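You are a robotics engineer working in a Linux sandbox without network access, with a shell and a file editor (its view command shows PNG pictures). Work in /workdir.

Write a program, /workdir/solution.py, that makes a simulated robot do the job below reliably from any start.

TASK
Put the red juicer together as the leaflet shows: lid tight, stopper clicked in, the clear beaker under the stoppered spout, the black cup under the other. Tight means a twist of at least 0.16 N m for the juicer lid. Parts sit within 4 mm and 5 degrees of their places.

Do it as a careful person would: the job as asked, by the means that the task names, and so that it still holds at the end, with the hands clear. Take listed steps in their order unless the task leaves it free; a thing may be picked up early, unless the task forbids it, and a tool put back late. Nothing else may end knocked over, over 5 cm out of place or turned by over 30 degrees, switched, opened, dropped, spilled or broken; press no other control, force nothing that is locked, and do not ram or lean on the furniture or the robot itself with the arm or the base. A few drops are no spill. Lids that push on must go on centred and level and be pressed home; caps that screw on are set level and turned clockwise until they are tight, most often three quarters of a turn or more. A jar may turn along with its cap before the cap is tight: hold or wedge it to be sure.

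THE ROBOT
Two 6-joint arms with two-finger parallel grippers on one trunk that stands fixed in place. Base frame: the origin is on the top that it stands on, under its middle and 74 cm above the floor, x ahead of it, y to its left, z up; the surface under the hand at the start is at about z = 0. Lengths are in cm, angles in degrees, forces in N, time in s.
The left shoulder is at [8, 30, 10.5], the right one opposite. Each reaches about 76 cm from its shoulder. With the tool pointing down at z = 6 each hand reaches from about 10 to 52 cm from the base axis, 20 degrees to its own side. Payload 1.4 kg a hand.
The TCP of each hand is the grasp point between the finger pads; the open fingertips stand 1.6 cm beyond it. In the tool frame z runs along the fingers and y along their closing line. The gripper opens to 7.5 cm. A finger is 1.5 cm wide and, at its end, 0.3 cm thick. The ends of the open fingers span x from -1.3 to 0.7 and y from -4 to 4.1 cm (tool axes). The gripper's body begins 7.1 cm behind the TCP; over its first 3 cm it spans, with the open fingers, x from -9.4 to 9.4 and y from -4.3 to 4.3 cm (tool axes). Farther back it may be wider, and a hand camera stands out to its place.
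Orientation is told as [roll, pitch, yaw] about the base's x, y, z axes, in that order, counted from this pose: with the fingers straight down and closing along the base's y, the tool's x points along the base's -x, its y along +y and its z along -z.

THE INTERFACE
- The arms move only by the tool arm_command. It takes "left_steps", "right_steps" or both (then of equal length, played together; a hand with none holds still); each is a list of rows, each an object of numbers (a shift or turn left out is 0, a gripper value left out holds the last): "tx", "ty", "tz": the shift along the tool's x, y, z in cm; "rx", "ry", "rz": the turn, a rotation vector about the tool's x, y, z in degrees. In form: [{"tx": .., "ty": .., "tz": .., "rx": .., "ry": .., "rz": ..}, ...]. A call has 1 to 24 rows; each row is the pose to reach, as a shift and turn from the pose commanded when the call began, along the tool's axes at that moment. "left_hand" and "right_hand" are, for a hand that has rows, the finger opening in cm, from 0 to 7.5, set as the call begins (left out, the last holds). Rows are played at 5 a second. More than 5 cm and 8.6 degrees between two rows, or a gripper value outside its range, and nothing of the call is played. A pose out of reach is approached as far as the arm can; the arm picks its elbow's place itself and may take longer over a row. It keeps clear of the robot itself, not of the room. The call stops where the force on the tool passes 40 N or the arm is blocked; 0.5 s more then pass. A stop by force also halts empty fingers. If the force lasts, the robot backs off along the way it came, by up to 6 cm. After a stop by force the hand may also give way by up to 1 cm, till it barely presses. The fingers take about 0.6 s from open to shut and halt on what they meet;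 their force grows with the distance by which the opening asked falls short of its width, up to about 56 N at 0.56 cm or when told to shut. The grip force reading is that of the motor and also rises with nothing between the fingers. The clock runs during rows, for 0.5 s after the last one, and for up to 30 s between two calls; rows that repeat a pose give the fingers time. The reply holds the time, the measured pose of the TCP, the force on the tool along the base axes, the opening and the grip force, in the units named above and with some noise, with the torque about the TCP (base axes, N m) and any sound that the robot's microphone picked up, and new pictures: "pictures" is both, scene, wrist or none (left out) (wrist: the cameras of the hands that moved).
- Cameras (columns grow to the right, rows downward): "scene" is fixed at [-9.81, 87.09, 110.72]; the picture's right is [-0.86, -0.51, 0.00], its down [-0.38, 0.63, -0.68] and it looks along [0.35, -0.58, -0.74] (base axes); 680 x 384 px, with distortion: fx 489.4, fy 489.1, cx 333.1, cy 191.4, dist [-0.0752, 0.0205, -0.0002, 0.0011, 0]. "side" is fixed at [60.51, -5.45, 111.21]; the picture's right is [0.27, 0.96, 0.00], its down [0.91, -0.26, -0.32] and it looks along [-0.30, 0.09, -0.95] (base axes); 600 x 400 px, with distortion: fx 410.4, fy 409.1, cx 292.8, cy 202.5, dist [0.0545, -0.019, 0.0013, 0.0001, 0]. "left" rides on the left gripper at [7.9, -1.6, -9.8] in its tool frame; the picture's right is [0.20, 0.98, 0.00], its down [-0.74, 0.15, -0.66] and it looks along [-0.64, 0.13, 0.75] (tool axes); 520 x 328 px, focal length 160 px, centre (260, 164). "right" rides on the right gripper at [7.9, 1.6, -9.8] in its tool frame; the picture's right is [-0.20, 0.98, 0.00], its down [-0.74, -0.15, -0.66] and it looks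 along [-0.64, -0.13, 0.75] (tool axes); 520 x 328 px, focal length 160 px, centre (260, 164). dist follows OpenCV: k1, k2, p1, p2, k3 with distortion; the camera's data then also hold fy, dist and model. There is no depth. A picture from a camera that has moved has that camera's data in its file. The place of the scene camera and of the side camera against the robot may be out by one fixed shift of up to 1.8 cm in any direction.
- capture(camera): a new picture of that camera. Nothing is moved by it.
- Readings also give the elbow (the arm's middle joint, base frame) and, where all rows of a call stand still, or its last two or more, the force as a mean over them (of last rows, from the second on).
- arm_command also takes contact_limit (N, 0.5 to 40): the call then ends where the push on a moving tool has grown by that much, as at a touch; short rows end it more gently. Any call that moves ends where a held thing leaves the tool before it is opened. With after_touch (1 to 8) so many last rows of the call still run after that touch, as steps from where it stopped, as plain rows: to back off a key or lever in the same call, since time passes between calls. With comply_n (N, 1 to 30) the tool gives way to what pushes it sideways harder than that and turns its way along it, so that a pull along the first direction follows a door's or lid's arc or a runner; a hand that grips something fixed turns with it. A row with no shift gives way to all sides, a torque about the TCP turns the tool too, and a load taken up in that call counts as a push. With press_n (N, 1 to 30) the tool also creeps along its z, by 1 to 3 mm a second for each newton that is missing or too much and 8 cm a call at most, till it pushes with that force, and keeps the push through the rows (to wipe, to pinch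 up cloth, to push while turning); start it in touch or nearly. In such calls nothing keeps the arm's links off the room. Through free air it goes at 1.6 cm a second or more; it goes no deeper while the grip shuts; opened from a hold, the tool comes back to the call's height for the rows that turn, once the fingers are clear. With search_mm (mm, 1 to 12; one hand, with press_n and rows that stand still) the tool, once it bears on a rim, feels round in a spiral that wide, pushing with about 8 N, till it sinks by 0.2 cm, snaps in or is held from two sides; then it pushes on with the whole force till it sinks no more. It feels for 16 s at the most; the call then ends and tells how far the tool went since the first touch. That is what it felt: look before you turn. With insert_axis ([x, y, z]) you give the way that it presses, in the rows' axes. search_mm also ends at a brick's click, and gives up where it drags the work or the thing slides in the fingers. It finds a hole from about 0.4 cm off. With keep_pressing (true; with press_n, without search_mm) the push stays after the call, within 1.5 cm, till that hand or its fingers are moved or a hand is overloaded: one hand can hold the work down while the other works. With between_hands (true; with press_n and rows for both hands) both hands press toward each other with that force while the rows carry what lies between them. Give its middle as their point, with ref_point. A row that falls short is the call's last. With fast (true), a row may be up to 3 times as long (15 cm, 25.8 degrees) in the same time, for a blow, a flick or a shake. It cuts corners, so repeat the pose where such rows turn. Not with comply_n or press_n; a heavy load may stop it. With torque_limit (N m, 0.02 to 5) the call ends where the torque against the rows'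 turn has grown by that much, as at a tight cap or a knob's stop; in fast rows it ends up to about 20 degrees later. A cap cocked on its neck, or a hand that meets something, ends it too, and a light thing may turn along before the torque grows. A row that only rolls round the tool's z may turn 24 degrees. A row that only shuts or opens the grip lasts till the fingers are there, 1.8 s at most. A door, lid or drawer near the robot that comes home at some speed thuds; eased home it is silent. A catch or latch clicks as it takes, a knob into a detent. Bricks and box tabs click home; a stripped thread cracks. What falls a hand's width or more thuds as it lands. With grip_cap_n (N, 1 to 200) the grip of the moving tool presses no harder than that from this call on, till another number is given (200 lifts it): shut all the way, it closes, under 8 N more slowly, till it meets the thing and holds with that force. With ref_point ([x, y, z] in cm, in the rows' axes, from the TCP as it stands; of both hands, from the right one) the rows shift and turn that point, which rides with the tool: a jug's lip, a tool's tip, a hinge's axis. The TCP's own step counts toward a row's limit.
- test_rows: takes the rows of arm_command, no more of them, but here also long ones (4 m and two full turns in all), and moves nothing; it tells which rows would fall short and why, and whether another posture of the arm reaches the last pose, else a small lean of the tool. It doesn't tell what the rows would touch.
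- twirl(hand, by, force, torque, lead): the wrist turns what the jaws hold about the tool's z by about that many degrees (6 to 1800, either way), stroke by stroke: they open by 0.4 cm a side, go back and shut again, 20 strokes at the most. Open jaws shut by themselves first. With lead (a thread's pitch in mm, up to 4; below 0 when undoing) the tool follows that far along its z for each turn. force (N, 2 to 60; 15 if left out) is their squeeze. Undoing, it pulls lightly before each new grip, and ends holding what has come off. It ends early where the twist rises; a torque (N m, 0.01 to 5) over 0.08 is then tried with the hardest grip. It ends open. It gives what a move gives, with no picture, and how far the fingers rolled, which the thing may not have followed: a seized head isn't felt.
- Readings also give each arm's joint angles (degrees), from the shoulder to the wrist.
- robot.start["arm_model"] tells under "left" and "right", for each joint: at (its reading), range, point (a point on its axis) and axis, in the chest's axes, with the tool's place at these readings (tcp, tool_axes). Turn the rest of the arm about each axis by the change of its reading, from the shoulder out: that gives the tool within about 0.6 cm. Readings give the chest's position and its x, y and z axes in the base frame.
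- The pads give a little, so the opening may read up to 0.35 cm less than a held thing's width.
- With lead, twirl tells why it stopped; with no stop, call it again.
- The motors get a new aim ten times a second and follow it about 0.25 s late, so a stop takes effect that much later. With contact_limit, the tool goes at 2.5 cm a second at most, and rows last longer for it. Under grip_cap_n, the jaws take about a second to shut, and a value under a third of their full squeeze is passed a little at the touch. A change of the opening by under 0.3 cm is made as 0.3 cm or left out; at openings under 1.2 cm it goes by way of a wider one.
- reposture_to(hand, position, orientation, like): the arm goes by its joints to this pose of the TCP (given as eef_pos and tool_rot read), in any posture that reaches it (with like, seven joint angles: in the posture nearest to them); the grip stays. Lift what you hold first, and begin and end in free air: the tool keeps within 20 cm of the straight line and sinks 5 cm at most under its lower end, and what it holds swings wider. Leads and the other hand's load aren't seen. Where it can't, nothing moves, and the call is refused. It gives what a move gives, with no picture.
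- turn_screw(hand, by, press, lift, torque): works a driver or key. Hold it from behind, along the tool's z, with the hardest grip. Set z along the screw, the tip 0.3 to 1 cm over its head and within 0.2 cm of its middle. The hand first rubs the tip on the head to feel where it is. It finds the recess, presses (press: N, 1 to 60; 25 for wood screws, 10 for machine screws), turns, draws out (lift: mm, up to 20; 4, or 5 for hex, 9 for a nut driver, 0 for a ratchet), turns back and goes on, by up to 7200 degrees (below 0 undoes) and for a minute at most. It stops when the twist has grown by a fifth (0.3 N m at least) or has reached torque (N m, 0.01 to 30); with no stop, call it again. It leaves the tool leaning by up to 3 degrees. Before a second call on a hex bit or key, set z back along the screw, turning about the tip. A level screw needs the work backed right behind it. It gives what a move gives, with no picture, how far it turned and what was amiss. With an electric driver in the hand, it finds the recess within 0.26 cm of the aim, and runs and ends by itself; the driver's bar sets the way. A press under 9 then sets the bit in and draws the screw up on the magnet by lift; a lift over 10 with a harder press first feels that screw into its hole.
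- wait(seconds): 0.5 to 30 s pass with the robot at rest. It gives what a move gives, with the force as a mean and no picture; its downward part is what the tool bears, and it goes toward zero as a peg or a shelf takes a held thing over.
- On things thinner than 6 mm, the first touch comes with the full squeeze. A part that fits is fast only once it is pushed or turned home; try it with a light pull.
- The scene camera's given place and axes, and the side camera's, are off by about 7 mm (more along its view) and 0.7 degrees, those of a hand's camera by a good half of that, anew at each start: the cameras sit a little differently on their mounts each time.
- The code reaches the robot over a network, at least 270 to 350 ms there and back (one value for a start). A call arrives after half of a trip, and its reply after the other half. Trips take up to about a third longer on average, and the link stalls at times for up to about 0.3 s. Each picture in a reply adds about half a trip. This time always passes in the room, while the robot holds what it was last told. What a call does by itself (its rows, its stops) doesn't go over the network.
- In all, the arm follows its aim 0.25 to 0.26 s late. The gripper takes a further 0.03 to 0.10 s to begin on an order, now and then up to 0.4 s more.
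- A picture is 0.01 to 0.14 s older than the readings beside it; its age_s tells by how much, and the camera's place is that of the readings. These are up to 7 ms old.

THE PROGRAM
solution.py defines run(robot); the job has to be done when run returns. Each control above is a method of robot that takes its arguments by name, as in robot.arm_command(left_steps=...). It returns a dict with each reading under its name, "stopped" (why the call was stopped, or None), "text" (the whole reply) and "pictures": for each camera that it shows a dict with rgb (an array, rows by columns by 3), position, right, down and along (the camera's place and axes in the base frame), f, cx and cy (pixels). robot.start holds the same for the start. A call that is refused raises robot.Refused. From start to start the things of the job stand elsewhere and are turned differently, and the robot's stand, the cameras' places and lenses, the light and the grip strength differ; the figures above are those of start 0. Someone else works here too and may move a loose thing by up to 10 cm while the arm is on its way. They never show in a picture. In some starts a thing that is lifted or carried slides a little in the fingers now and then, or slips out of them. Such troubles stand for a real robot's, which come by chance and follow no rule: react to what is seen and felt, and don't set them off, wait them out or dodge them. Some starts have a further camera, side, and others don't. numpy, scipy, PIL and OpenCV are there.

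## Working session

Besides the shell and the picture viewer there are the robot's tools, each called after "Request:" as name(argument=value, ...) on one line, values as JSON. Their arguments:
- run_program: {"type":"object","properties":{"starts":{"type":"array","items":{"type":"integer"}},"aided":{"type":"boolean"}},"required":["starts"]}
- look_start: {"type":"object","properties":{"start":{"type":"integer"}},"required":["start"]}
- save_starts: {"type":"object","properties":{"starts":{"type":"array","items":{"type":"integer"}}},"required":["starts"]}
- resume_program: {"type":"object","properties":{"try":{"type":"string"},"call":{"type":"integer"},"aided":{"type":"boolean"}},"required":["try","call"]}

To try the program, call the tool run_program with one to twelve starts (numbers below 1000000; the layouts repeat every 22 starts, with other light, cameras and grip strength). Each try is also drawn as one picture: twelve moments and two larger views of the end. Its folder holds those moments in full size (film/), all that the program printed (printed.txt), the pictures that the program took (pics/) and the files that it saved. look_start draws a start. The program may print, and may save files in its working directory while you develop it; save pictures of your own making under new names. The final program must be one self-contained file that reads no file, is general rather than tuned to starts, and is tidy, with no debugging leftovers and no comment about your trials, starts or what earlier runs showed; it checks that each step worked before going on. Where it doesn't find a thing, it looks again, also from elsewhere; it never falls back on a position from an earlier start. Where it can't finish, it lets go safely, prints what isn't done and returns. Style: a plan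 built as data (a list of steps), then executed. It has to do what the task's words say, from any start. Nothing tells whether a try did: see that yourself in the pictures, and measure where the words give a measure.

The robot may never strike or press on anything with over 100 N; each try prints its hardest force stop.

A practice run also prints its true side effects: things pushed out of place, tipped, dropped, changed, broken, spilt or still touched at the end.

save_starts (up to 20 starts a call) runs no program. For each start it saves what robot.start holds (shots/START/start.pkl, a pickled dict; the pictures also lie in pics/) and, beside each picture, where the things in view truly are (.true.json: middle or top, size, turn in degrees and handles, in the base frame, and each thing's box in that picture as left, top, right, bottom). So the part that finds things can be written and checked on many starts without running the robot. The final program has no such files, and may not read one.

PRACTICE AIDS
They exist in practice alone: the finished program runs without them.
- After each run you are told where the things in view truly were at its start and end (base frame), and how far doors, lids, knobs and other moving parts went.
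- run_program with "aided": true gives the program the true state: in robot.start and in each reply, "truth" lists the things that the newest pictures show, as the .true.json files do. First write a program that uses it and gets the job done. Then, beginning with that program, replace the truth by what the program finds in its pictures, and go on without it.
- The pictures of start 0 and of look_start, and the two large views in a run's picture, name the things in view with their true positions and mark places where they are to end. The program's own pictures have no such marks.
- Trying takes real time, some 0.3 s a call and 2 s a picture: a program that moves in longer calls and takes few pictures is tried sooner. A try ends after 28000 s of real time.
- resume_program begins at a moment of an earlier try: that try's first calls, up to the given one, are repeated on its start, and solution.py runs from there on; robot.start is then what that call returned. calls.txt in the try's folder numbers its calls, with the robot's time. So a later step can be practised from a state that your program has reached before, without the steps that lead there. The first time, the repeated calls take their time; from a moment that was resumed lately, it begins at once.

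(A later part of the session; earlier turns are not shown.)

```bash
cd /workdir; cat src/geometry.py src/parts.py
```

```text
import numpy as np
from scipy.spatial import ConvexHull
from scipy.spatial.transform import Rotation
# --- cut ---

# ----------------------------------------------------------------------------------------
# Poses and solids.  Lengths are in cm; a pose is a 4 x 4 matrix.
# ----------------------------------------------------------------------------------------

UP = np.array([0.0, 0.0, 1.0])
TOOL_DOWN = np.diag([-1.0, 1.0, -1.0])


def rotation(vector):
    """The matrix of a rotation vector in radians."""
    return Rotation.from_rotvec(vector).as_matrix()


def euler(order, *degrees):
    """Rotation matrices from turns about the named axes; the angles may be arrays."""
    angles = np.stack(np.broadcast_arrays(*degrees), axis=-1)
    matrices = Rotation.from_euler(order, angles.reshape(-1, len(order)), degrees=True).as_matrix()
    return matrices.reshape(*angles.shape[:-1], 3, 3)


def turn_of(matrix):
    """The rotation vector, in radians, of a rotation matrix or pose."""
    return Rotation.from_matrix(matrix[..., :3, :3]).as_rotvec()


def pose(position=(0, 0, 0), axes=np.eye(3)):
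    """A pose, or an array of them."""
    result = np.zeros((*np.broadcast_shapes(np.shape(position)[:-1], np.shape(axes)[:-2]), 4, 4))
    result[..., :3, :3], result[..., :3, 3], result[..., 3, 3] = axes, position, 1
    return result


def standing(x=0.0, y=0.0, z=0.0, yaw=0.0):
    return pose(np.stack(np.broadcast_arrays(x, y, z), axis=-1), euler("z", yaw))


def inverse(frame):
    return pose(-frame[:3, :3].T @ frame[:3, 3], frame[:3, :3].T)


def apply(frame, points):
    """The points carried by a pose, or by each of an array of poses."""
    origin = frame[:3, 3] if frame.ndim == 2 else frame[..., None, :3, 3]
    return np.asarray(points) @ np.swapaxes(frame[..., :3, :3], -1, -2) + origin


def nudged(frame, twist):
    """The pose shifted by twist[:3] and turned about its origin by twist[3:], in world axes."""
    return pose(frame[:3, 3] + twist[:3], rotation(twist[3:]) @ frame[:3, :3])


def twisted(frame, twist):
    """The pose shifted by twist[:3] and turned about its origin by twist[3:], in its own axes."""
    return frame @ pose(twist[:3], rotation(twist[3:]))


def adjoint(frame):
    """The matrix that takes a twist from a frame's own axes and origin to its parent's."""
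    axes = frame[:3, :3]
    return np.block([[axes, np.cross(frame[:3, 3], axes.T).T], [np.zeros((3, 3)), axes]])


def spreads(shift, turn):
    """Standard deviations of a twist, from cm and degrees."""
    return np.r_[np.broadcast_to(shift, 3), np.radians(np.broadcast_to(turn, 3))]


def twist_between(start, end):
    return np.r_[end[:3, 3] - start[:3, 3], turn_of(end[:3, :3] @ start[:3, :3].T)]


def shifted(frame, shift):
    return pose(frame[..., :3, 3] + shift, frame[..., :3, :3])


def yaw_of(frame):
    return np.degrees(np.arctan2(frame[1, 0] - frame[0, 1], frame[0, 0] + frame[1, 1]))


def tilt_of(frame):
    return np.degrees(np.arccos(np.clip(frame[2, 2], -1, 1)))


def wrapped(degrees, period=360):
    return (degrees + period / 2) % period - period / 2


def unit(vectors):
    return vectors / np.maximum(np.linalg.norm(vectors, axis=-1, keepdims=True), 1e-9)


def along_lines(starts, ends, spacing):
    """Points spread over line segments, and the direction of the segment at each."""
    counts = np.round(np.linalg.norm(ends - starts, axis=1) / spacing + 0.25).astype(int)
    line = np.repeat(np.arange(len(counts)), counts)
    share = (np.arange(len(line)) - (np.cumsum(counts) - counts)[line] + 0.5) / counts[line]
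    spans = (ends - starts)[line]
    return starts[line] + share[:, None] * spans, unit(spans)


def circle(radius, height, spacing):
    count = max(8, int(2 * np.pi * radius / spacing))
    turns = (np.arange(count) + 0.5) * 2 * np.pi / count
    return np.c_[radius * np.cos(turns), radius * np.sin(turns), np.full(count, height)]


def thinned(points, spacing):
    """One of the points for each cell of a grid."""
    return points[np.unique(np.floor(points / spacing), axis=0, return_index=True)[1]]


class Lathe:
    """A surface of revolution about the z axis of a frame, from (radius, height) pairs."""

    def __init__(self, paint, *profile, frame=np.eye(4), exact=True):
        self.paint, self.frame, self.exact = paint, frame, exact
        self.round = np.array_equal(frame, np.eye(4))
        self.profile = np.array(profile, float)
        self.r0, self.z0 = self.profile[:-1].T
        self.dr, self.dz = np.diff(self.profile, axis=0).T
        self.dz = np.where(np.abs(self.dz) < 1e-3, 1e-3, self.dz)
        self.slope = self.dr / self.dz
        turns = np.radians(np.arange(0, 360, 15))
        self.corners = apply(frame, [(r * np.cos(a), r * np.sin(a), z) for r, z in profile for a in turns])

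    def hits(self, eye, rays):
        """Distances along the rays to each crossing, one column for each possible one."""
        eye, rays = apply(inverse(self.frame), eye), rays @ self.frame[:3, :3]
        radius, growth = self.r0 + self.slope * (eye[2] - self.z0), rays[:, 2:] * self.slope
        a = (rays[:, :2] ** 2).sum(1, keepdims=True) - growth ** 2
        b = (rays[:, :2] @ eye[:2])[:, None] - radius * growth
        with np.errstate(invalid="ignore", divide="ignore"):
            root = np.sqrt(b * b - a * (eye[:2] @ eye[:2] - radius ** 2))
            reach = np.stack([(-b - root) / a, (-b + root) / a], axis=1)
            share = (eye[2] + reach * rays[:, 2, None, None] - self.z0) / self.dz
            reach = np.where((share >= 0) & (share <= 1) & (reach > 0), reach, np.inf)
        return reach.reshape(len(rays), 2 * len(self.dz))

    def outline(self, eye, spacing):
        """Points and tangents of the rims, and of the flanks as seen from the eye."""
        eye = apply(inverse(self.frame), eye)
        points, tangents = [], []
        for radius, height in np.unique(self.profile[self.profile[:, 0] > 0], axis=0):
            points.append(circle(radius, height, spacing))
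            tangents.append(points[-1][:, [1, 0, 2]] * (-1 / radius, 1 / radius, 0))
        cosine = (self.r0 + self.slope * (eye[2] - self.z0)) / max(np.hypot(*eye[:2]), 1e-6)
        seen = np.abs(cosine) < 1
        for side in (-1, 1):
            turns = np.arctan2(eye[1], eye[0]) + side * np.arccos(cosine[seen])
            ends = [np.c_[r * np.cos(turns), r * np.sin(turns), z]
                    for r, z in (self.profile[:-1][seen].T, self.profile[1:][seen].T)]
            flank = along_lines(*ends, spacing)
            points.append(flank[0])
            tangents.append(flank[1])
        return apply(self.frame, np.vstack(points)), np.vstack(tangents) @ self.frame[:3, :3].T

    def surface(self, spacing):
        section = np.vstack([self.profile, along_lines(self.profile[:-1], self.profile[1:], spacing)[0]])
        return apply(self.frame, np.vstack([circle(radius, height, spacing) for radius, height in section]))


class Hull:
    """The convex hull of some points."""

    def __init__(self, paint, corners, exact=True):
        self.paint, self.corners, self.exact = paint, np.array(corners, float), exact
        self.round = np.abs(self.corners[:, :2].mean(0)).max() < 0.01
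        hull = ConvexHull(self.corners)
        self.facets, self.planes = hull.equations, np.unique(hull.equations.round(7), axis=0)
        self.triangles = self.corners[hull.simplices]
        self.edges = np.array([(facet, other, *np.delete(hull.simplices[facet], k))
                               for facet, others in enumerate(hull.neighbors)
                               for k, other in enumerate(others) if facet < other])

    def hits(self, eye, rays):
        rate = rays @ self.planes[:, :3].T
        reach = -(self.planes[:, :3] @ eye + self.planes[:, 3]) / np.where(rate == 0, 1e-12, rate)
        enter = np.where(rate < 0, reach, -np.inf).max(1)
        leave = np.where(rate >= 0, reach, np.inf).min(1)
        return np.where((enter < leave) & (enter > 0), enter, np.inf)[:, None]

    def outline(self, eye, spacing):
        facing = self.facets[:, :3] @ eye + self.facets[:, 3] > 0
        edges = self.edges[facing[self.edges[:, 0]] != facing[self.edges[:, 1]]]
        return along_lines(self.corners[edges[:, 2]], self.corners[edges[:, 3]], spacing)

    def surface(self, spacing):
        points = [self.corners]
        for a, b, c in self.triangles:
            count = int(max(np.linalg.norm(b - a), np.linalg.norm(c - a)) / spacing) + 2
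            shares = np.linspace(0, 1, count)[:, None]
            points.append(along_lines(a + shares * (b - a), a + shares * (c - a), spacing)[0])
        return np.vstack(points)


def box(paint, xs, ys, zs, yaw=0, exact=True):
    corners = np.array([(x, y, z) for x in xs for y in ys for z in zs], float)
    return Hull(paint, corners @ euler("z", yaw).T, exact)


def rounded_prism(paint, power, *profile):
    """A solid whose sections are superellipses, from (half width, height) pairs."""
    turns = np.radians(np.arange(0, 360, 10))
    ring = np.c_[np.cos(turns), np.sin(turns)]
    ring /= ((np.abs(ring) ** power).sum(1) ** (1 / power))[:, None]
    return Hull(paint, [(*(half * point), z) for half, z in profile for point in ring])
from dataclasses import dataclass
from scipy.spatial import cKDTree
from geometry import *
# --- cut ---

# ----------------------------------------------------------------------------------------
# The juicer's parts.  Each has its origin on its axis, at its foot.  On the base and the
# drum the post and its fork lie along +y, the juice spout along -x, the pulp spout along +x.
# ----------------------------------------------------------------------------------------

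# Paints: red, green and blue as shares of the table's brightness, and opacity.
BLACK, BROWN = (0.26, 0.27, 0.28, 1), (0.30, 0.24, 0.22, 1)
RED, ORANGE, GREEN = (0.58, 0.13, 0.14, 1), (0.80, 0.50, 0.17, 1), (0.42, 0.70, 0.26, 1)
STEEL, MESH = (0.70, 0.72, 0.75, 1), (0.75, 0.75, 0.75, 1)
SMOKE, FROST = (0.70, 0.68, 0.66, 0.14), (0.70, 0.74, 0.74, 0.25)


@dataclass
class Grip:
    """A pinch across a knob (radius 0) or across the wall of a rim."""
    radius: float
    height: float
    width: float
    opening: float
    depth: float            # from the fingertips back to the pinched point
    force: float = 40.0

    def poses(self, headings, tilt):
        """Tool poses in the part's frame; a rim is pinched on either side of the heading."""
        axes = euler("y", -tilt) @ TOOL_DOWN
        sides = (-self.radius, self.radius) if self.radius else (0.0,)
        return np.concatenate([standing(yaw=headings) @ pose((0, side, self.height), axes)
                               @ pose((-0.2, 0, self.depth - FINGERTIP)) for side in sides])


class Part:
    """A shape to recognise and keep clear of; its look repeats every `period` degrees (0: round)."""

    def __init__(self, solids, grip=None, period=0):
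        self.solids, self.grip, self.period = solids, grip, period
        points = thinned(np.vstack([solid.surface(0.15) for solid in solids]), 0.2)
        self.tree, self.skin = cKDTree(points), thinned(points, 1.4)
        self.height, self.radius = points[:, 2].max(), np.hypot(*points[:, :2].T).max()
        self.middle = UP * self.height / 2
        self.span = np.linalg.norm(points - self.middle, axis=1).max()


def ring(paint, inner, outer, bottom, top):
    return Lathe(paint, (inner, bottom), (outer, bottom), (outer, top), (inner, top), (inner, bottom))


def slab(paint, yaw, thickness, *section):
    """A plate that stands along a radius, from (radius, height) pairs."""
    corners = [(radius, side * thickness / 2, height) for radius, height in section for side in (-1, 1)]
    return Hull(paint, corners @ euler("z", yaw).T)


FINGERTIP = 1.6
SOCKET = (-9.22, 0.0, 3.54)
PARTS = {
    "base": Part([
        rounded_prism(RED, 2.53, (5.95, 0), (6.15, 3), (6.15, 7), (5.89, 11.17)),
        rounded_prism(BLACK, 2.53, (5.89, 11.17), (5.85, 12.26), (5.65, 12.46), (2, 12.73)),
        Hull(BLACK, [(side * x, y, z) for side in (-1, 1) for x, y, z in
                     [(x, y, z) for x, y in ((1.19, 7.11), (1.42, 7.34), (1.42, 9.04), (1.19, 9.27))
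                      for z in (0, 17.5)] + [(1.02, 7.51, 17.96), (1.02, 8.87, 17.96)]]),
        box(BLACK, (-1.12, 1.12), (5.5, 7.3), (0, 11.9)),
        box(BLACK, (-1.1, 1.1), (-6.39, -6), (2.54, 6.5)),
        Lathe(STEEL, (1.28, 12.86), (0.5, 12.96)),
        Lathe(STEEL, (0.5, 13), (0.5, 14.8), (0, 15.3), exact=False)], period=360),
    "drum": Part([
        ring(BLACK, 6.39, 6.54, 0, 0.74),
        Lathe(SMOKE, (6.39, 0.7), (6.39, 7.45)),
        Lathe(SMOKE, (6.15, 0.3), (6.15, 7.45), exact=False),
        Lathe(BLACK, (0, 6.2), (1.08, 6.2), (1.08, 10.78), (0, 10.78),
              frame=pose((0, 0, 1.16), euler("y", -90))),
        Lathe(BLACK, (1.04, 2), (1.04, SOCKET[2]), (0, SOCKET[2]), frame=standing(SOCKET[0])),
        box(BLACK, (6.2, 10.36), (-1.61, 1.61), (0.19, 2.17)),
        box(BLACK, (1.59, 2.0), (6.1, 8.58), (0.31, 4.4)),
        box(BLACK, (-2.0, -1.59), (6.1, 8.58), (0.31, 4.4))],
        Grip(6.28, 6.5, 0.25, 2.4, 1.4, 200), period=360),
    "wiper": Part([
        ring(BLACK, 5.53, 5.96, 0, 0.42), ring(BLACK, 3.07, 3.7, 0, 0.5), ring(BLACK, 4.24, 4.59, 3.8, 4.95),
        *(box(BLACK, (3.1, 5.6), (-0.3, 0.3), (0, 0.42), yaw) for yaw in range(45, 360, 90)),
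        *(slab(BLACK, yaw, 0.57, (3.51, 0.5), (3.84, 0.5), (4.29, 3.9), (4.62, 3.9)) for yaw in range(45, 360, 90)),
        *(slab(GREEN, yaw, 0.3, (4.17, 0.4), (5.94, 0.4), (5.94, 3.5), (4.5, 4.2)) for yaw in (45, 225))],
        Grip(4.42, 4.55, 0.35, 2.0, 0.7, 200), period=180),
    "strainer": Part([
        Lathe(ORANGE, (3.75, 4.54), (4.06, 4.54), (4.1, 6.28), (3.85, 6.28), (3.75, 4.54)),
        Lathe(ORANGE, (2.67, 0), (2.95, 0), (3.05, 0.77), (2.82, 0.77), (2.67, 0)),
        Lathe(MESH, (2.75, 0.7), (3.85, 4.55), exact=False)],
        Grip(3.96, 5.85, 0.25, 2.0, 0.7, 200)),
    "auger": Part([
        Lathe(BROWN, (0, 0), (2.34, 0), (3.13, 5.06), (1.09, 6), (1.06, 7.28), (0, 7.28))],
        Grip(0, 6.85, 2.15, 4.5, 0.8)),
    "lid": Part([
        ring(BLACK, 6.8, 6.93, 0, 1.21),
        Lathe(SMOKE, (6.7, 0), (6.7, 1.25), (2.49, 2), exact=False),
        Lathe(SMOKE, (2.49, 2), (2.49, 7.41)),
        Lathe(SMOKE, (2.25, 2), (2.25, 7.41), exact=False),
        Lathe(SMOKE, (2.49, 5.05), (2.85, 5.05), (2.85, 5.4), (2.49, 5.4), exact=False)],
        Grip(0, 5.4, 5.7, 7.5, 1.3)),
    "hopper": Part([
        Lathe(RED, (2.7, 0), (2.87, 0), (2.87, 2.05), (5.38, 3.93), (5.5, 5.1), (5.3, 5.1), (5.2, 4.0),
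              (2.6, 2.1), (2.7, 0))],
        Grip(5.37, 4.75, 0.2, 1.8, 0.7, 200)),
    "pusher": Part([
        Lathe(BLACK, (0, 0), (1.9, 0), (2.09, 5.01), (2.43, 5.01), (2.43, 5.48), (1.32, 5.48), (1.26, 8.84),
              (0, 8.84))],
        Grip(0, 7.6, 2.55, 5.0, 1.3)),
    "stopper": Part([
        Lathe(GREEN, (0, 0), (0.65, 0), (0.65, 1.19), (1.15, 1.19), (1.15, 2.42), (0, 2.42))],
        Grip(0, 1.95, 2.3, 4.5, 0.7, 200)),
    "beaker": Part([
        Lathe(FROST, (0, 0), (3.03, 0), (3.52, 10.5))],
        Grip(3.38, 9.7, 0.2, 2.0, 1.2, 30)),
    "cup": Part([
        Lathe(BLACK, (0, 0), (2.95, 0), (3.49, 10.47), (3.3, 10.47))],
        Grip(3.38, 9.7, 0.2, 2.0, 1.2, 30)),
}
```

```bash
cd /workdir; cat src/kinematics.py src/planning.py
```

```text
from parts import *
# --- cut ---

# ----------------------------------------------------------------------------------------
# The arms' build.  Joint angles are in degrees, six to an arm, from the shoulder out.
# ----------------------------------------------------------------------------------------

SIDES = {"left": 1, "right": -1}
JOINTS = [0, 1, 3, 4, 5, 6]         # the readings list a seventh joint, which is locked

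# A finger in tool axes, with y counted outward from its pad: two convex pieces, and the
# edges of it that the hand's camera sees.
KNEE = [(0.68, 0, -1.2), (0.68, 0.68, -1.2), (-3.0, 0.1, -1.2), (-3.0, 0.4, -1.2)]
FINGER = ([(0.68, 0, 1.62), (0.68, 0.22, 1.62), (-0.4, 0, 1.62), (-0.4, 0.22, 1.62), *KNEE],
          [*KNEE, (0.7, 2.35, -5.15), (0.7, 0.5, -6.8), (0.7, 2.45, -6.8), (-8.6, 0.35, -6.6), (-8.6, 2.45, -6.8)])
FINGER_EDGES = np.array([[(0.66, 0.66, -1.0), (0.66, 0.24, 1.3)], [(0.7, 2.1, -4.75), (0.7, 0.8, -1.6)],
                         [(-1.6, -0.02, 0.3), (-5.0, 0.2, -3.4)], [(0.46, 0.17, 1.64), (0.46, 0.09, 1.64)]])
HAND_CAMERA = np.array([7.85, -1.62, -9.85])


def beads(start, end, radius):
    """Spheres (x, y, z, radius) that stand in for a rod."""
    count = int(np.linalg.norm(np.subtract(end, start)) / radius) + 2
    return np.c_[np.linspace(start, end, count), np.full(count, radius)]


def carried(frames, spheres):
    points = apply(frames, spheres[:, :3])
    return np.concatenate([points, np.broadcast_to(spheres[:, 3:], (*points.shape[:-1], 1))], axis=-1)


FINGER_SPHERES = np.vstack([
    beads((0.54, 0.12, 1.47), (-0.3, 0.12, 1.47), 0.14), beads((0.46, 0.15, 1.1), (0.35, 0.33, -1.2), 0.25),
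    beads((-0.5, 0.14, 1.15), (-2.7, 0.25, -1.3), 0.22), beads((-0.3, 0.22, 0.2), (-1.2, 0.3, -1.3), 0.3),
    beads((0.28, 0.38, -1.5), (0.25, 1.88, -5.1), 0.43), beads((0.25, 0.55, -2.2), (0.25, 0.9, -6.2), 0.45),
    beads((-2.8, 0.5, -1.9), (-8.0, 0.9, -6.2), 0.55), beads((-1.1, 0.6, -2.2), (-1.8, 1.3, -5.0), 0.7),
    beads((-0.4, 1.5, -5.9), (-7.8, 1.5, -6.4), 1.1)])
PALM_SPHERES = np.vstack(
    [beads((x, -3.2, -8.2), (x, 3.2, -8.2), 1.8) for x in (-1.1, -4.4, -7.6)]
    + [beads((-4.4, 0, -11), (-4.4, 0, -17), 3.5)])
MAST_SPHERES = np.vstack([beads((0, 0, 0), (0, 0, 1), 5.8), beads((0, 0, 6), (-11, 0, 37), 3.5),
                          beads((-11, 0, 37), (-10, 0, 62), 5)])


class Chain:
    """An arm's kinematics: a turntable, three parallel hinges, a sideways hinge and a roll."""

    def __init__(self, side, start):
        model = start["arm_model"][side]
        chest = pose(start["chest position"], np.transpose(start["chest axes"]))
        self.mirror = np.array([SIDES[side], 1, 1, 1, SIDES[side], SIDES[side]])
        angles = np.radians(self.joints(model["at"]))
        points = apply(chest, model["point"])[JOINTS]
        roll_axis = chest[:3, :3] @ model["axis"][-1]
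        wrist = points[5] + roll_axis * ((points[4] - points[5]) @ roll_axis)
        self.limits = np.sort(self.joints(np.transpose(model["range"])).T)
        self.foot = points[0] * (1, 1, 0)
        self.wrist = np.array(model["tool_axes"]) @ (chest[:3, :3].T @ (wrist - chest[:3, 3]) - model["tcp"])
        # In the arm's upright plane a point is the complex number reach + i * height.
        knots = (np.vstack([points[1:4], wrist]) - self.foot) @ (np.cos(angles[0]), -np.sin(angles[0]), 1j)
        self.shoulder, self.links = knots[0], np.diff(knots) * np.exp(1j * np.cumsum(angles[1:4]))
        camera = HAND_CAMERA * (1, SIDES[side], 1)
        self.palm = np.vstack([PALM_SPHERES, beads((-1, 0, -12), camera, 1.0), np.r_[camera, 2.1]])
        self.column = np.vstack([beads(self.foot + 3 * UP, self.foot + 10 * UP, 5.0),
                                 beads(self.foot - (0, 8, 2.5), self.foot + (0, 8, -2.5), 4.5)])

    def joints(self, reading):
        """Joint angles as read, with those of the right arm counted like those of the left."""
        middle = np.array([0, 0, 0, 0, 90, 0])
        return middle + self.mirror * (np.asarray(reading)[..., JOINTS] - middle)

    def forward(self, joints):
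        """The tool's pose, and the places of shoulder, elbow, forearm's end and wrist."""
        joints = np.asarray(joints, float)
        pitches = np.cumsum(joints[..., 1:4], axis=-1)
        plane = self.shoulder + np.cumsum(self.links * np.exp(-1j * np.radians(pitches)), axis=-1)
        plane = np.insert(plane, 0, self.shoulder, axis=-1)
        heading = euler("z", -joints[..., 0])
        knots = self.foot + plane.real[..., None] * heading[..., None, :, 0] + plane.imag[..., None] * UP
        axes = heading @ euler("YXZ", pitches[..., 2] - 180, joints[..., 4] - 90, joints[..., 5]) @ TOOL_DOWN
        return pose(knots[..., 3, :] - axes @ self.wrist, axes), knots

    def solve(self, tools):
        """The joints for tool poses; out of reach, the elbow comes out straight."""
        wrist = tools[..., :3, 3] + tools[..., :3, :3] @ self.wrist - self.foot
        heading = np.degrees(np.arctan2(wrist[..., 1], wrist[..., 0]))
        turn = euler("z", -heading) @ tools[..., :3, :3] @ TOOL_DOWN
        pitch = np.pi + np.arctan2(turn[..., 0, 2], turn[..., 2, 2])
        lean = np.pi / 2 - np.arcsin(np.clip(turn[..., 1, 2], -1, 1))
        roll = np.arctan2(turn[..., 1, 0], turn[..., 1, 1])
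        span = (np.hypot(wrist[..., 0], wrist[..., 1]) + 1j * wrist[..., 2]
                - self.shoulder - self.links[2] * np.exp(-1j * pitch))
        upper, fore = np.abs(self.links[:2])
        bend = np.arccos(np.clip((np.abs(span) ** 2 - upper ** 2 - fore ** 2) / (2 * upper * fore), -1, 1))
        elbow = bend + np.angle(self.links[1] / self.links[0])
        shoulder = np.angle((self.links[0] + self.links[1] * np.exp(-1j * elbow)) / span)
        angles = np.degrees([shoulder, elbow, pitch - shoulder - elbow, lean, roll])
        return np.stack([-heading, *angles], axis=-1)

    def leeway(self, joints):
        """Degrees left to the nearest joint limit or awkward posture."""
        room = np.minimum(joints - self.limits[:, 0], self.limits[:, 1] - joints)
        wrist = self.forward(joints)[1][..., 3, :2] - self.foot[:2]
        awkward = [(joints[..., 2] - 25) / 2, room[..., 4] - 10, 3 * (np.linalg.norm(wrist, axis=-1) - 7)]
        return np.minimum(room.min(-1), np.min(awkward, axis=0))

    def axes(self, joints):
        """A point on each joint's axis, and the axis."""
        tool, knots = self.forward(joints)
        hinge = euler("z", -joints[0])[:, 1]
        sideways = euler("ZY", -joints[0], joints[1:4].sum() - 180)[:, 0]
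        return np.vstack([self.foot, knots, knots[3]]), np.array([-UP, hinge, hinge, hinge, sideways, -tool[:3, 2]])

    def wrist_loads(self, joints):
        """The torque, in N m, that the hand's weight puts on each of the wrist's joints."""
        points, axes = self.axes(joints)
        hand, motor = apply(self.forward(joints)[0], (-3.5, 0, -8)), points[4] + 4 * axes[4]
        torques = np.cross(hand - points, -0.059 * UP) + np.cross(motor - points, -0.039 * UP)
        return (torques * axes).sum(1) * (0, 0, 0, 1, 1, 1)

    def hand_spheres(self, tools, opening):
        finger = FINGER_SPHERES + (0, opening / 2, 0, 0)
        return carried(tools, np.vstack([finger, finger * (1, -1, 1, 1), self.palm]))

    def link_spheres(self, joints):
        knots = self.forward(joints)[1]
        motor = knots[..., 3, :] + 4 * euler("ZY", -joints[..., 0], joints[..., 1:4].sum(-1) - 180)[..., 0]
        points = np.concatenate([np.linspace(knots[..., 0, :], knots[..., 1, :], 6, axis=-2)[..., 1:, :],
                                 np.linspace(knots[..., 1, :], knots[..., 2, :], 7, axis=-2),
                                 motor[..., None, :]], axis=-2)
        radii = np.broadcast_to([4.5] * 4 + [6, 6.5, 6.5] + [4.8] * 5 + [4.2], points.shape[:-1])
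        return np.concatenate([points, radii[..., None]], axis=-1)
from functools import cache
from scipy.sparse.csgraph import dijkstra
from scipy.spatial.distance import cdist
from kinematics import *
# --- cut ---

# ----------------------------------------------------------------------------------------
# Free space, paths and the choice of grips.
# ----------------------------------------------------------------------------------------

FAR = 3.0                           # clearances are told up to here
HEADINGS = np.arange(0, 360, 10.0)
TILTS = np.arange(10, 81, 5.0)


class Failure(Exception):
    """A step did not work out."""


def gaps(tree, points, radii):
    return tree.query(points, distance_upper_bound=FAR + radii.max())[0] - radii


class Space:
    """What one arm has to keep clear of: the table, parts, clutter, the mast and the other arm."""

    def __init__(self, chain, parts, clutter, other_arm):
        self.chain, self.parts, self.clutter = chain, parts, clutter
        self.robot = np.vstack([MAST_SPHERES, other_arm])

    def gaps_to_things(self, spheres):
        points, radii = spheres[..., :3], spheres[..., 3]
        room = np.full(radii.shape, FAR)
        for name, frame in self.parts.items():
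            part, local = PARTS[name], apply(inverse(frame), points)
            near = ((np.hypot(local[..., 0], local[..., 1]) < part.radius + FAR + radii)
                    & (np.abs(local[..., 2] - part.height / 2) < part.height / 2 + FAR + radii))
            if near.any():
                room[near] = np.minimum(room[near], gaps(part.tree, local[near], radii[near]))
        return np.minimum(room, gaps(self.clutter, points, radii + 1.5))

    def clearance(self, joints, opening, load=None):
        """The narrowest gap for each posture; load is a held part's name and pose in the tool."""
        tools = self.chain.forward(joints)[0]
        hand = self.chain.hand_spheres(tools, opening)
        if load:
            skin = apply(load[1], PARTS[load[0]].skin)
            hand = np.concatenate([hand, carried(tools, np.c_[skin, np.full(len(skin), 0.4)])], axis=1)
        spheres = np.concatenate([hand, self.chain.link_spheres(joints)], axis=1)
        room = np.minimum(self.gaps_to_things(spheres), spheres[..., 2] - spheres[..., 3]).min(1)
        for mine, theirs in ((spheres, self.robot), (hand, self.chain.column)):
            flat = mine.reshape(-1, 4)
            apart = (cdist(flat[:, :3], theirs[:, :3]) - theirs[:, 3]).min(1) - flat[:, 3]
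            room = np.minimum(room, apart.reshape(len(mine), -1).min(1))
        return room

    def strain(self, tools, opening, least=0.2, load=None):
        """How cramped each series of tool poses is for the arm; infinite where it cannot be played."""
        joints = self.chain.solve(tools)
        leeway = self.chain.leeway(joints).min(1)
        cost = np.where(leeway > 4, (np.maximum(30 - leeway, 0) / 12) ** 2, np.inf)
        room = np.full(len(tools), FAR)
        for postures in np.swapaxes(joints, 0, 1):
            live = np.isfinite(cost) & (room > least)
            if live.any():
                room[live] = np.minimum(room[live], self.clearance(postures[live], opening, load))
        return np.where(room > least, cost + 1.5 / np.maximum(room + 0.1, 0.1), np.inf)

    def path(self, start, goal, opening, load=None, margin=2.5):
        """Postures that lead from start to goal along straight lines of the joints, or None."""
        ends = np.array([start, goal])
        tips, rooms = self.chain.forward(ends)[0][:, :3, 3], self.clearance(ends, opening, load)

        def free(postures):
            away = cdist(self.chain.forward(postures)[0][:, :3, 3], tips)
            needed = np.minimum(margin, (rooms - 0.25 + 0.15 * away).min(1))
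            return ((self.clearance(postures, opening, load) > needed)
                    & (self.chain.leeway(postures) > min(3, self.chain.leeway(ends).min() - 1)))

        def passable(a, b):
            return free(np.linspace(a, b, int(np.abs(a - b).max() / 2) + 3)[1:-1]).all()

        if passable(start, goal):
            return ends
        random = np.random.default_rng(0)
        spread = random.normal(size=(400, 6)) * (25, 25, 25, 25, 15, 25) * random.uniform(0.2, 1.3, (400, 1))
        nodes = start + np.clip(random.uniform(-0.3, 1.3, (400, 1)), 0, 1) * (goal - start) + spread
        nodes = np.vstack([ends, nodes[free(nodes)]])
        lengths, tried = cdist(nodes, nodes) ** 1.1 + 20, {(0, 1): False}
        while len(tried) < 500:
            for (a, b), clear in tried.items():
                lengths[a, b] = lengths[b, a] = lengths[a, b] if clear else 0
            before, route = dijkstra(lengths, indices=1, return_predecessors=True)[1], [0]
            while route[-1] > 1 or len(route) == 1:
                route.append(before[route[-1]])
            if route[-1] < 0:
                break
            legs = [tuple(sorted(leg)) for leg in zip(route, route[1:])]
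            if all(tried.get(leg) or tried.setdefault(leg, passable(*nodes[list(leg)])) for leg in legs):
                return nodes[route]
        return None

    def strains(self, name, frame, way, opening, least):
        """The strain of each grip on a part that moves from a pose along a straight way."""
        tools = shifted((frame @ grips(name)).reshape(-1, 1, 4, 4), np.linspace(0, 1, 3)[:, None] * way)
        return self.strain(tools, opening, least).reshape(grips(name).shape[:3])


@cache
def grips(name):
    """Tool poses on a part, by tilt, side of the rim and heading."""
    return np.array([PARTS[name].grip.poses(HEADINGS, tilt) for tilt in TILTS]).reshape(len(TILTS), -1, len(HEADINGS), 4, 4)


@cache
def awkwardness(name):
    """A cost for each grip: infinite where the open hand would meet the part itself."""
    part = PARTS[name]
    finger = FINGER_SPHERES + (0, part.grip.opening / 2, 0, 0)
    camera = np.c_[HAND_CAMERA * [(1, 1, 1), (1, -1, 1)], (2.1, 2.1)]
    spheres = carried(grips(name), np.vstack([finger, finger * (1, -1, 1, 1), PALM_SPHERES, camera]))
    room = np.minimum(gaps(part.tree, spheres[..., :3], spheres[..., 3]).min(-1), 0.6)
    return np.where(room > 0.05, 5 * (0.6 - room) + TILTS[:, None, None] / 40, np.inf)


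def turned(strains, degrees):
    """The strains of the same grips once the part is turned about its axis."""
    return np.roll(strains, -round(degrees / HEADINGS[1]), axis=-1)


def fitting_turns(name):
    """The turns about its own axis that leave a part as it was."""
    return np.arange(0, 360, PARTS[name].period or HEADINGS[1])


def best_grip(name, pickings, placings):
    """Of strains by hand for taking and for leaving a part: the least sum, its hand and its grip."""
    options = []
    for hand, picking in pickings.items():
        placing = np.min([turned(placings[hand], turn) for turn in fitting_turns(name)], axis=0)
        total = picking + placing + awkwardness(name)
        options.append((total.min(), hand, grips(name)[np.unravel_index(total.argmin(), total.shape)]))
    return min(options, key=lambda option: option[0])
```

```bash
cd /workdir; cat src/belief.py src/vision.py
```

```text
import copy
from scipy.linalg import block_diag
from planning import *
# --- cut ---

# ----------------------------------------------------------------------------------------
# What is known of every pose, as one Kalman filter.  The arms' readings are off by some
# degrees, so their errors are estimated along with the cameras' mounts and the parts' places.
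# ----------------------------------------------------------------------------------------

STANDING = (1, 1, 0.01, 0.01, 0.01, 1)      # scales the doubt about a thing that rests on the table


class Belief:
    """The joint covariance of small corrections to all its members."""

    def __init__(self):
        self.members, self.covariance = [], np.zeros((0, 0))

    def enrol(self, member, deviations):
        member.slots = np.arange(len(deviations)) + len(self.covariance)
        self.members.append(member)
        self.covariance = block_diag(self.covariance, np.diag(deviations ** 2))

    def loosen(self, slots, deviations, kept=1.0):
        """Keep only a share of what is known about some corrections, and add fresh doubt."""
        self.covariance[slots] *= kept
        self.covariance[:, slots] *= kept
        self.covariance[slots, slots] += np.square(deviations)

    def doubt(self, jacobian):
        return jacobian @ self.covariance @ jacobian.T

    def update(self, jacobian, prior, twist, posterior=None):
        """Take in that a twist with the prior covariance came out as given, with the posterior."""
        gain = self.covariance @ jacobian.T @ np.linalg.inv(prior)
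        for member in self.members:
            member.correct(gain[member.slots] @ twist)
        if posterior is not None:
            self.covariance -= gain @ (prior - posterior) @ gain.T
            self.covariance = (self.covariance + self.covariance.T) / 2


class Frame:
    """An uncertain pose that rides on a parent: a tool, another frame, or None for the room."""

    def __init__(self, belief, parent, local, deviations):
        self.belief, self.parent, self.local = belief, parent, local
        belief.enrol(self, deviations)

    @property
    def pose(self):
        return self.parent.pose @ self.local if self.parent else self.local

    def jacobian(self):
        """How the corrections move this frame, as twists about the room's origin."""
        result = self.parent.jacobian() if self.parent else np.zeros((6, len(self.belief.covariance)))
        result[:, self.slots] = adjoint(self.pose)
        return result

    def correct(self, change):
        self.local = twisted(self.local, change)

    def reset(self, parent, local, deviations):
        self.parent, self.local = parent, local
        self.belief.loosen(self.slots, deviations, kept=0)


class Tool:
    """Where a tool truly is, given where its motors say that it is."""
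    OFFSETS, STAND, PLAY = slice(0, 6), slice(6, 12), slice(12, 18)
    SAG = np.radians([0, 0, 0, 0.6, 0.9, 0.64])       # for each N m of load
    PLAY_SPREAD = spreads(0.1, 0.25)                    # what the model misses; it fades with travel

    def __init__(self, belief, chain, reading):
        self.belief, self.chain, self.reading = belief, chain, reading
        self.errors = np.r_[np.zeros(6), 0, 0, -0.5, 0, np.radians(-0.9), 0, np.zeros(6)]
        belief.enrol(self, np.r_[np.radians([0.4, 0.5, 0.5, 3, 1.5, 2]), spreads((1.2, 0.8, 0.8), (0.3, 0.5, 0.01)),
                                 self.PLAY_SPREAD])

    @property
    def pose(self):
        return self.truly(self.reading)

    def posture(self, reading):
        """The true joint angles, and the pose of the arm's stand against its nominal place."""
        joints, foot = self.chain.solve(reading), pose(self.chain.foot)
        stand = twisted(foot, self.errors[self.STAND]) @ inverse(foot)
        return joints + np.degrees(self.errors[self.OFFSETS] + self.SAG * self.chain.wrist_loads(joints)), stand

    def truly(self, reading):
        joints, stand = self.posture(reading)
        return twisted(stand @ self.chain.forward(joints)[0], self.errors[self.PLAY])

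    def reading_for(self, target):
        """The reading at which the tool truly has the target pose."""
        reading = self.chain.forward(self.true_chain().solve(target) - np.degrees(self.errors[self.OFFSETS]))[0]
        for _ in range(3):
            reading = reading @ inverse(self.truly(reading)) @ target
        return reading

    def true_chain(self):
        """The arm's chain with its foot and joint limits where they truly are."""
        chain = copy.copy(self.chain)
        chain.foot = chain.foot + self.errors[self.STAND][:3]
        chain.limits = chain.limits + np.degrees(self.errors[self.OFFSETS])[:, None]
        return chain

    def jacobian(self):
        joints, stand = self.posture(self.reading)
        points, axes = self.chain.axes(joints)
        result = np.zeros((6, len(self.belief.covariance)))
        result[:, self.slots] = np.hstack([adjoint(stand) @ np.vstack([np.cross(points, axes).T, axes.T]),
                                           adjoint(stand @ pose(self.chain.foot)), adjoint(self.pose)])
        return result

    def correct(self, change):
        self.errors = self.errors + change

    def moved_to(self, reading):
        kept = np.exp(-np.linalg.norm(twist_between(self.reading, reading) / spreads(25, 60)))
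        self.errors[self.PLAY] *= kept
        self.belief.loosen(self.slots[self.PLAY], self.PLAY_SPREAD * np.sqrt(1 - kept ** 2), kept)
        self.reading = reading


def relative_jacobian(frame, observer):
    """How the corrections move a frame against an observer, as twists in its own axes."""
    return adjoint(inverse(frame.pose)) @ (frame.jacobian() - observer.jacobian())
import cv2
from belief import *
# --- cut ---

# ----------------------------------------------------------------------------------------
# Pictures, and fitting the parts' outlines to the edges in them.
# ----------------------------------------------------------------------------------------

EDGE_BIAS = 0.22                    # pixels by which an edge shows up on its dark side
DIRECTIONS = 16
MODEL_ERROR = np.diag(spreads(0.03, 0.15) ** 2)


def camera_pose(data):
    left, _, right = np.linalg.svd(np.transpose([data["right"], data["down"], data["along"]]))
    return pose(data["position"], left @ right)


class Picture:
    """An undistorted picture, scaled so that the table is white, and the pose it was taken from."""

    def __init__(self, data, eye):
        self.eye, self.focal, self.centre = eye, data["f"], np.array([data["cx"], data["cy"]]) - 0.5
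        image = data["rgb"].astype(np.float32)
        if "dist" in data:
            lens, ideal = (np.array([[self.focal, 0, self.centre[0]], [0, fy, self.centre[1]], [0, 0, 1]])
                           for fy in (data["fy"], self.focal))
            maps = cv2.initUndistortRectifyMap(lens, np.array(data["dist"]), None, ideal, image.shape[1::-1], cv2.CV_32F)
            image = cv2.remap(image, *maps, cv2.INTER_CUBIC, borderMode=cv2.BORDER_REPLICATE)
        grey = image[np.ptp(image, axis=2) < 0.3 * image.max(2)]
        white = np.median(grey[grey.sum(1) >= np.percentile(grey.sum(1), 60)], axis=0)
        self.image = cv2.GaussianBlur(image / white, (0, 0), 0.7)
        self.size = np.array(image.shape[1::-1])
        self.hidden = np.pad(np.zeros(self.size[::-1] - 6, np.uint8), 3, constant_values=1)

    def project(self, points):
        """Pixels and depths of points in the room."""
        local = apply(inverse(self.eye), points)
        return local[..., :2] / np.maximum(local[..., 2:], 0.5) * self.focal + self.centre, local[..., 2]

    def rays(self, pixels):
        return unit(np.c_[(pixels - self.centre) / self.focal, np.ones(len(pixels))]) @ self.eye[:3, :3].T

    def indices(self, pixels):
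        """The rows and columns of the nearest pixels."""
        columns, rows = (np.clip(pixels[..., k] + 0.5, 0, self.size[k] - 1).astype(int) for k in (0, 1))
        return rows, columns

    def covers(self, pixels):
        return self.hidden[self.indices(pixels)] == 0

    def shows(self, points):
        pixels, depths = self.project(points)
        return (depths > 2) & self.covers(pixels)

    def hide_hull(self, corners):
        outline = cv2.convexHull(self.project(corners)[0].round().astype(np.int32))
        cv2.fillConvexPoly(self.hidden, outline, 1)
        cv2.polylines(self.hidden, [outline], True, 1, 9)

    def hide_spheres(self, spheres):
        corners = unit(np.array([(x, y, z) for x in (-1, 0, 1) for y in (-1, 0, 1) for z in (-1, 0, 1)]))
        for sphere in spheres[self.project(spheres[:, :3])[1] > spheres[:, 3] + 2]:
            self.hide_hull(sphere[:3] + sphere[3] * corners)

    def edge_distances(self, faint=False):
        """For each direction of brightening, the distance to the nearest strong (or faint) edge."""
        across, down = (cv2.Sobel(self.image[..., 2], cv2.CV_32F, *order) / 8 for order in ((1, 0), (0, 1)))
        slope, angle = np.hypot(across, down), np.arctan2(down, across)
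        marked = slope > 0.035
        if faint:
            marked = (slope > 0.013) & (cv2.dilate(slope, np.ones((3, 3))) < 0.08)
        edges = [marked & (np.cos(angle - 2 * np.pi * k / DIRECTIONS) > 0.9) for k in range(DIRECTIONS)]
        return np.array([cv2.distanceTransform(np.uint8(~edge), cv2.DIST_L2, 3) for edge in edges])

    def nearest_edges(self, pixels, normals, contrasts, reach):
        """How far along its normal each expected edge lies, and how clearly it shows (0 to 1)."""
        steps = np.arange(-reach - 1, reach + 1.01, 0.5)
        spots = (pixels[:, None] + steps[:, None] * normals[:, None]).astype(np.float32)
        colours = cv2.remap(self.image, spots[..., 0], spots[..., 1], cv2.INTER_CUBIC, borderMode=cv2.BORDER_REPLICATE)
        levels = np.einsum("nsc,nc->ns", colours, contrasts / (contrasts ** 2).sum(1, keepdims=True))
        rise = (levels[:, 2:] - levels[:, :-2]) / 0.15
        before, at, after, steps = rise[:, :-2], rise[:, 1:-1], rise[:, 2:], steps[2:-2]
        merit = np.where((at > before) & (at >= after), np.clip(at, 0, 1) * np.exp(-1.4 * (steps / reach) ** 2), 0)
        best = np.arange(len(pixels)), merit.argmax(1)
        between = 0.25 * (before - after)[best] / np.minimum((before - 2 * at + after)[best], -1e-9)
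        found = merit[best] > 0.05
        return np.where(found, steps[best[1]] + between + EDGE_BIAS, 0), found * np.clip(at[best], 0, 1) ** 2


def shade(scene, eye, rays):
    """The colours that the parts of a scene (poses by name) give along rays, before white."""
    reaches, paints = [np.full((len(rays), 1), 1e6)], [(1, 1, 1, 1)]
    for name, frame in scene.items():
        part, start, local = PARTS[name], apply(inverse(frame), eye), rays @ frame[:3, :3]
        near = np.linalg.norm(np.cross(local, part.middle - start), axis=1) < part.span + 0.1
        for solid in part.solids if near.any() else ():
            hits = np.sort(solid.hits(start, local[near]), axis=1)[:, :1 if solid.paint[3] == 1 else 4]
            reaches.append(np.full((len(rays), hits.shape[1]), np.inf))
            reaches[-1][near] = hits
            paints += [solid.paint] * hits.shape[1]
    layers = np.array(paints)[np.argsort(np.hstack(reaches), axis=1)[:, :12]]
    light = np.cumprod(np.c_[np.ones(len(rays)), 1 - layers[:, :-1, 3]], axis=1)
    return ((light * layers[..., 3])[..., None] * layers[..., :3]).sum(1)


class Outline:
    """Points on the edges that something should show, in its own frame.

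    The tangents run so that the brighter side is on their right in the picture.
    """

    def __init__(self, points, tangents, contrasts):
        self.points, self.tangents, self.contrasts = points, tangents, contrasts
        self.weights = np.minimum(np.linalg.norm(contrasts, axis=1) / 0.4, 1)

    @classmethod
    def of_part(cls, picture, scene, name, pixels_apart=4, round_only=False):
        frame, eye = scene[name], picture.eye[:3, 3]
        start = apply(inverse(frame), eye)
        spacing = min(pixels_apart * np.linalg.norm(start - PARTS[name].middle) / picture.focal, 0.6)
        solids = [solid for solid in PARTS[name].solids if solid.exact and (solid.round or not round_only)]
        points, tangents = map(np.vstack, zip(*(solid.outline(start, spacing) for solid in solids)))
        shown = picture.shows(apply(frame, points))
        points, tangents = points[shown], tangents[shown]
        pixels, normals = cls(points, tangents, tangents).seen(picture, frame)
        left, right = np.split(shade(scene, eye, picture.rays(np.vstack([pixels - 0.03 * normals,
                                                                         pixels + 0.03 * normals]))), 2)
        signs = np.where((right - left).sum(1, keepdims=True) < 0, -1, 1)
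        clear = np.linalg.norm(right - left, axis=1) > 0.05
        return cls(points[clear], (signs * tangents)[clear], (signs * (right - left))[clear])

    def seen(self, picture, frame):
        """The points' pixels, and the normals there."""
        pixels = picture.project(apply(frame, self.points))[0]
        ahead = picture.project(apply(frame, self.points + 0.01 * self.tangents))[0]
        return pixels, unit(ahead - pixels)[:, ::-1] * (-1, 1)

    def motion(self, picture, frame):
        """How each pixel moves with a twist of the frame: an array of 2 x 6 matrices."""
        relative = inverse(picture.eye) @ frame
        local = apply(relative, self.points)
        slopes = relative[:2, :3] - (local[:, :2] / local[:, 2:])[..., None] * relative[2, :3]
        slopes *= picture.focal / local[:, 2, None, None]
        return np.concatenate([slopes, np.cross(self.points[:, None], slopes)], axis=2)

    def wander(self, picture, frame, prior):
        """By how many pixels the outline may be off."""
        motion = self.motion(picture, frame)
        return np.sqrt(np.einsum("nij,jk,nik->n", motion, prior, motion).mean())

    def search(self, picture, frame, prior):
        """The twist, within the prior, that lays the strong edges best onto those in the picture."""
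        pixels, normals = self.seen(picture, frame)
        faint = self.contrasts[:, 2].max() < 0.3
        chosen, distances = np.flatnonzero(faint | (self.contrasts[:, 2] > 0.3)), picture.edge_distances(faint)
        if len(chosen) < 12:
            return np.zeros(6)
        chosen, root = chosen[::len(chosen) // 250 + 1], np.linalg.cholesky(prior)
        motion = (self.motion(picture, frame)[chosen] @ root).reshape(-1, 6).T
        direction = np.round(np.arctan2(*normals[chosen].T[::-1]) * DIRECTIONS / (2 * np.pi)).astype(int)
        random = np.random.default_rng(0)
        trials = random.normal(size=(2500, 6)) * random.uniform(0.3, 1.5, (2500, 1))
        for softness in (6, 5, 4, 3, 3, 2, 2, 1.5):
            spots = pixels[chosen] + (trials @ motion).reshape(len(trials), -1, 2)
            merit = np.exp(-distances[(direction, *picture.indices(spots))] / softness).mean(1)
            best = trials[np.argsort(0.003 * (trials ** 2).sum(1) - merit)[:30]]
            a, b, c = best[random.integers(0, 30, (3, 600))]
            trials = np.vstack([best, a + (b - c) / 2 + random.normal(size=a.shape) * 0.015 * softness])
        return root @ best[0]

    def fit(self, picture, frame, prior, twist, reaches=(4, 3, 2, 2)):
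        """Refine a twist.  Returns it, its covariance, and the share of the edges that were found."""
        firmness = np.linalg.inv(prior)
        for reach in reaches:
            moved = twisted(frame, twist)
            pixels, normals = self.seen(picture, moved)
            offsets, clarity = picture.nearest_edges(pixels, normals, self.contrasts, reach)
            slopes, step = np.einsum("ni,nij->nj", normals, self.motion(picture, moved)), np.zeros(6)
            for _ in range(5):
                misses = offsets - slopes @ step
                weights = 0.5 * self.weights * clarity / (1 + (4 * misses / reach) ** 2)
                information = slopes.T @ (slopes * weights[:, None]) + firmness
                step = np.linalg.solve(information, slopes.T @ (weights * offsets) - firmness @ twist)
            twist = twist + step
        agreement = np.average(np.sqrt(clarity) * (np.abs(misses) < 0.9), weights=self.weights)
        return twist, np.linalg.inv(information), agreement
```

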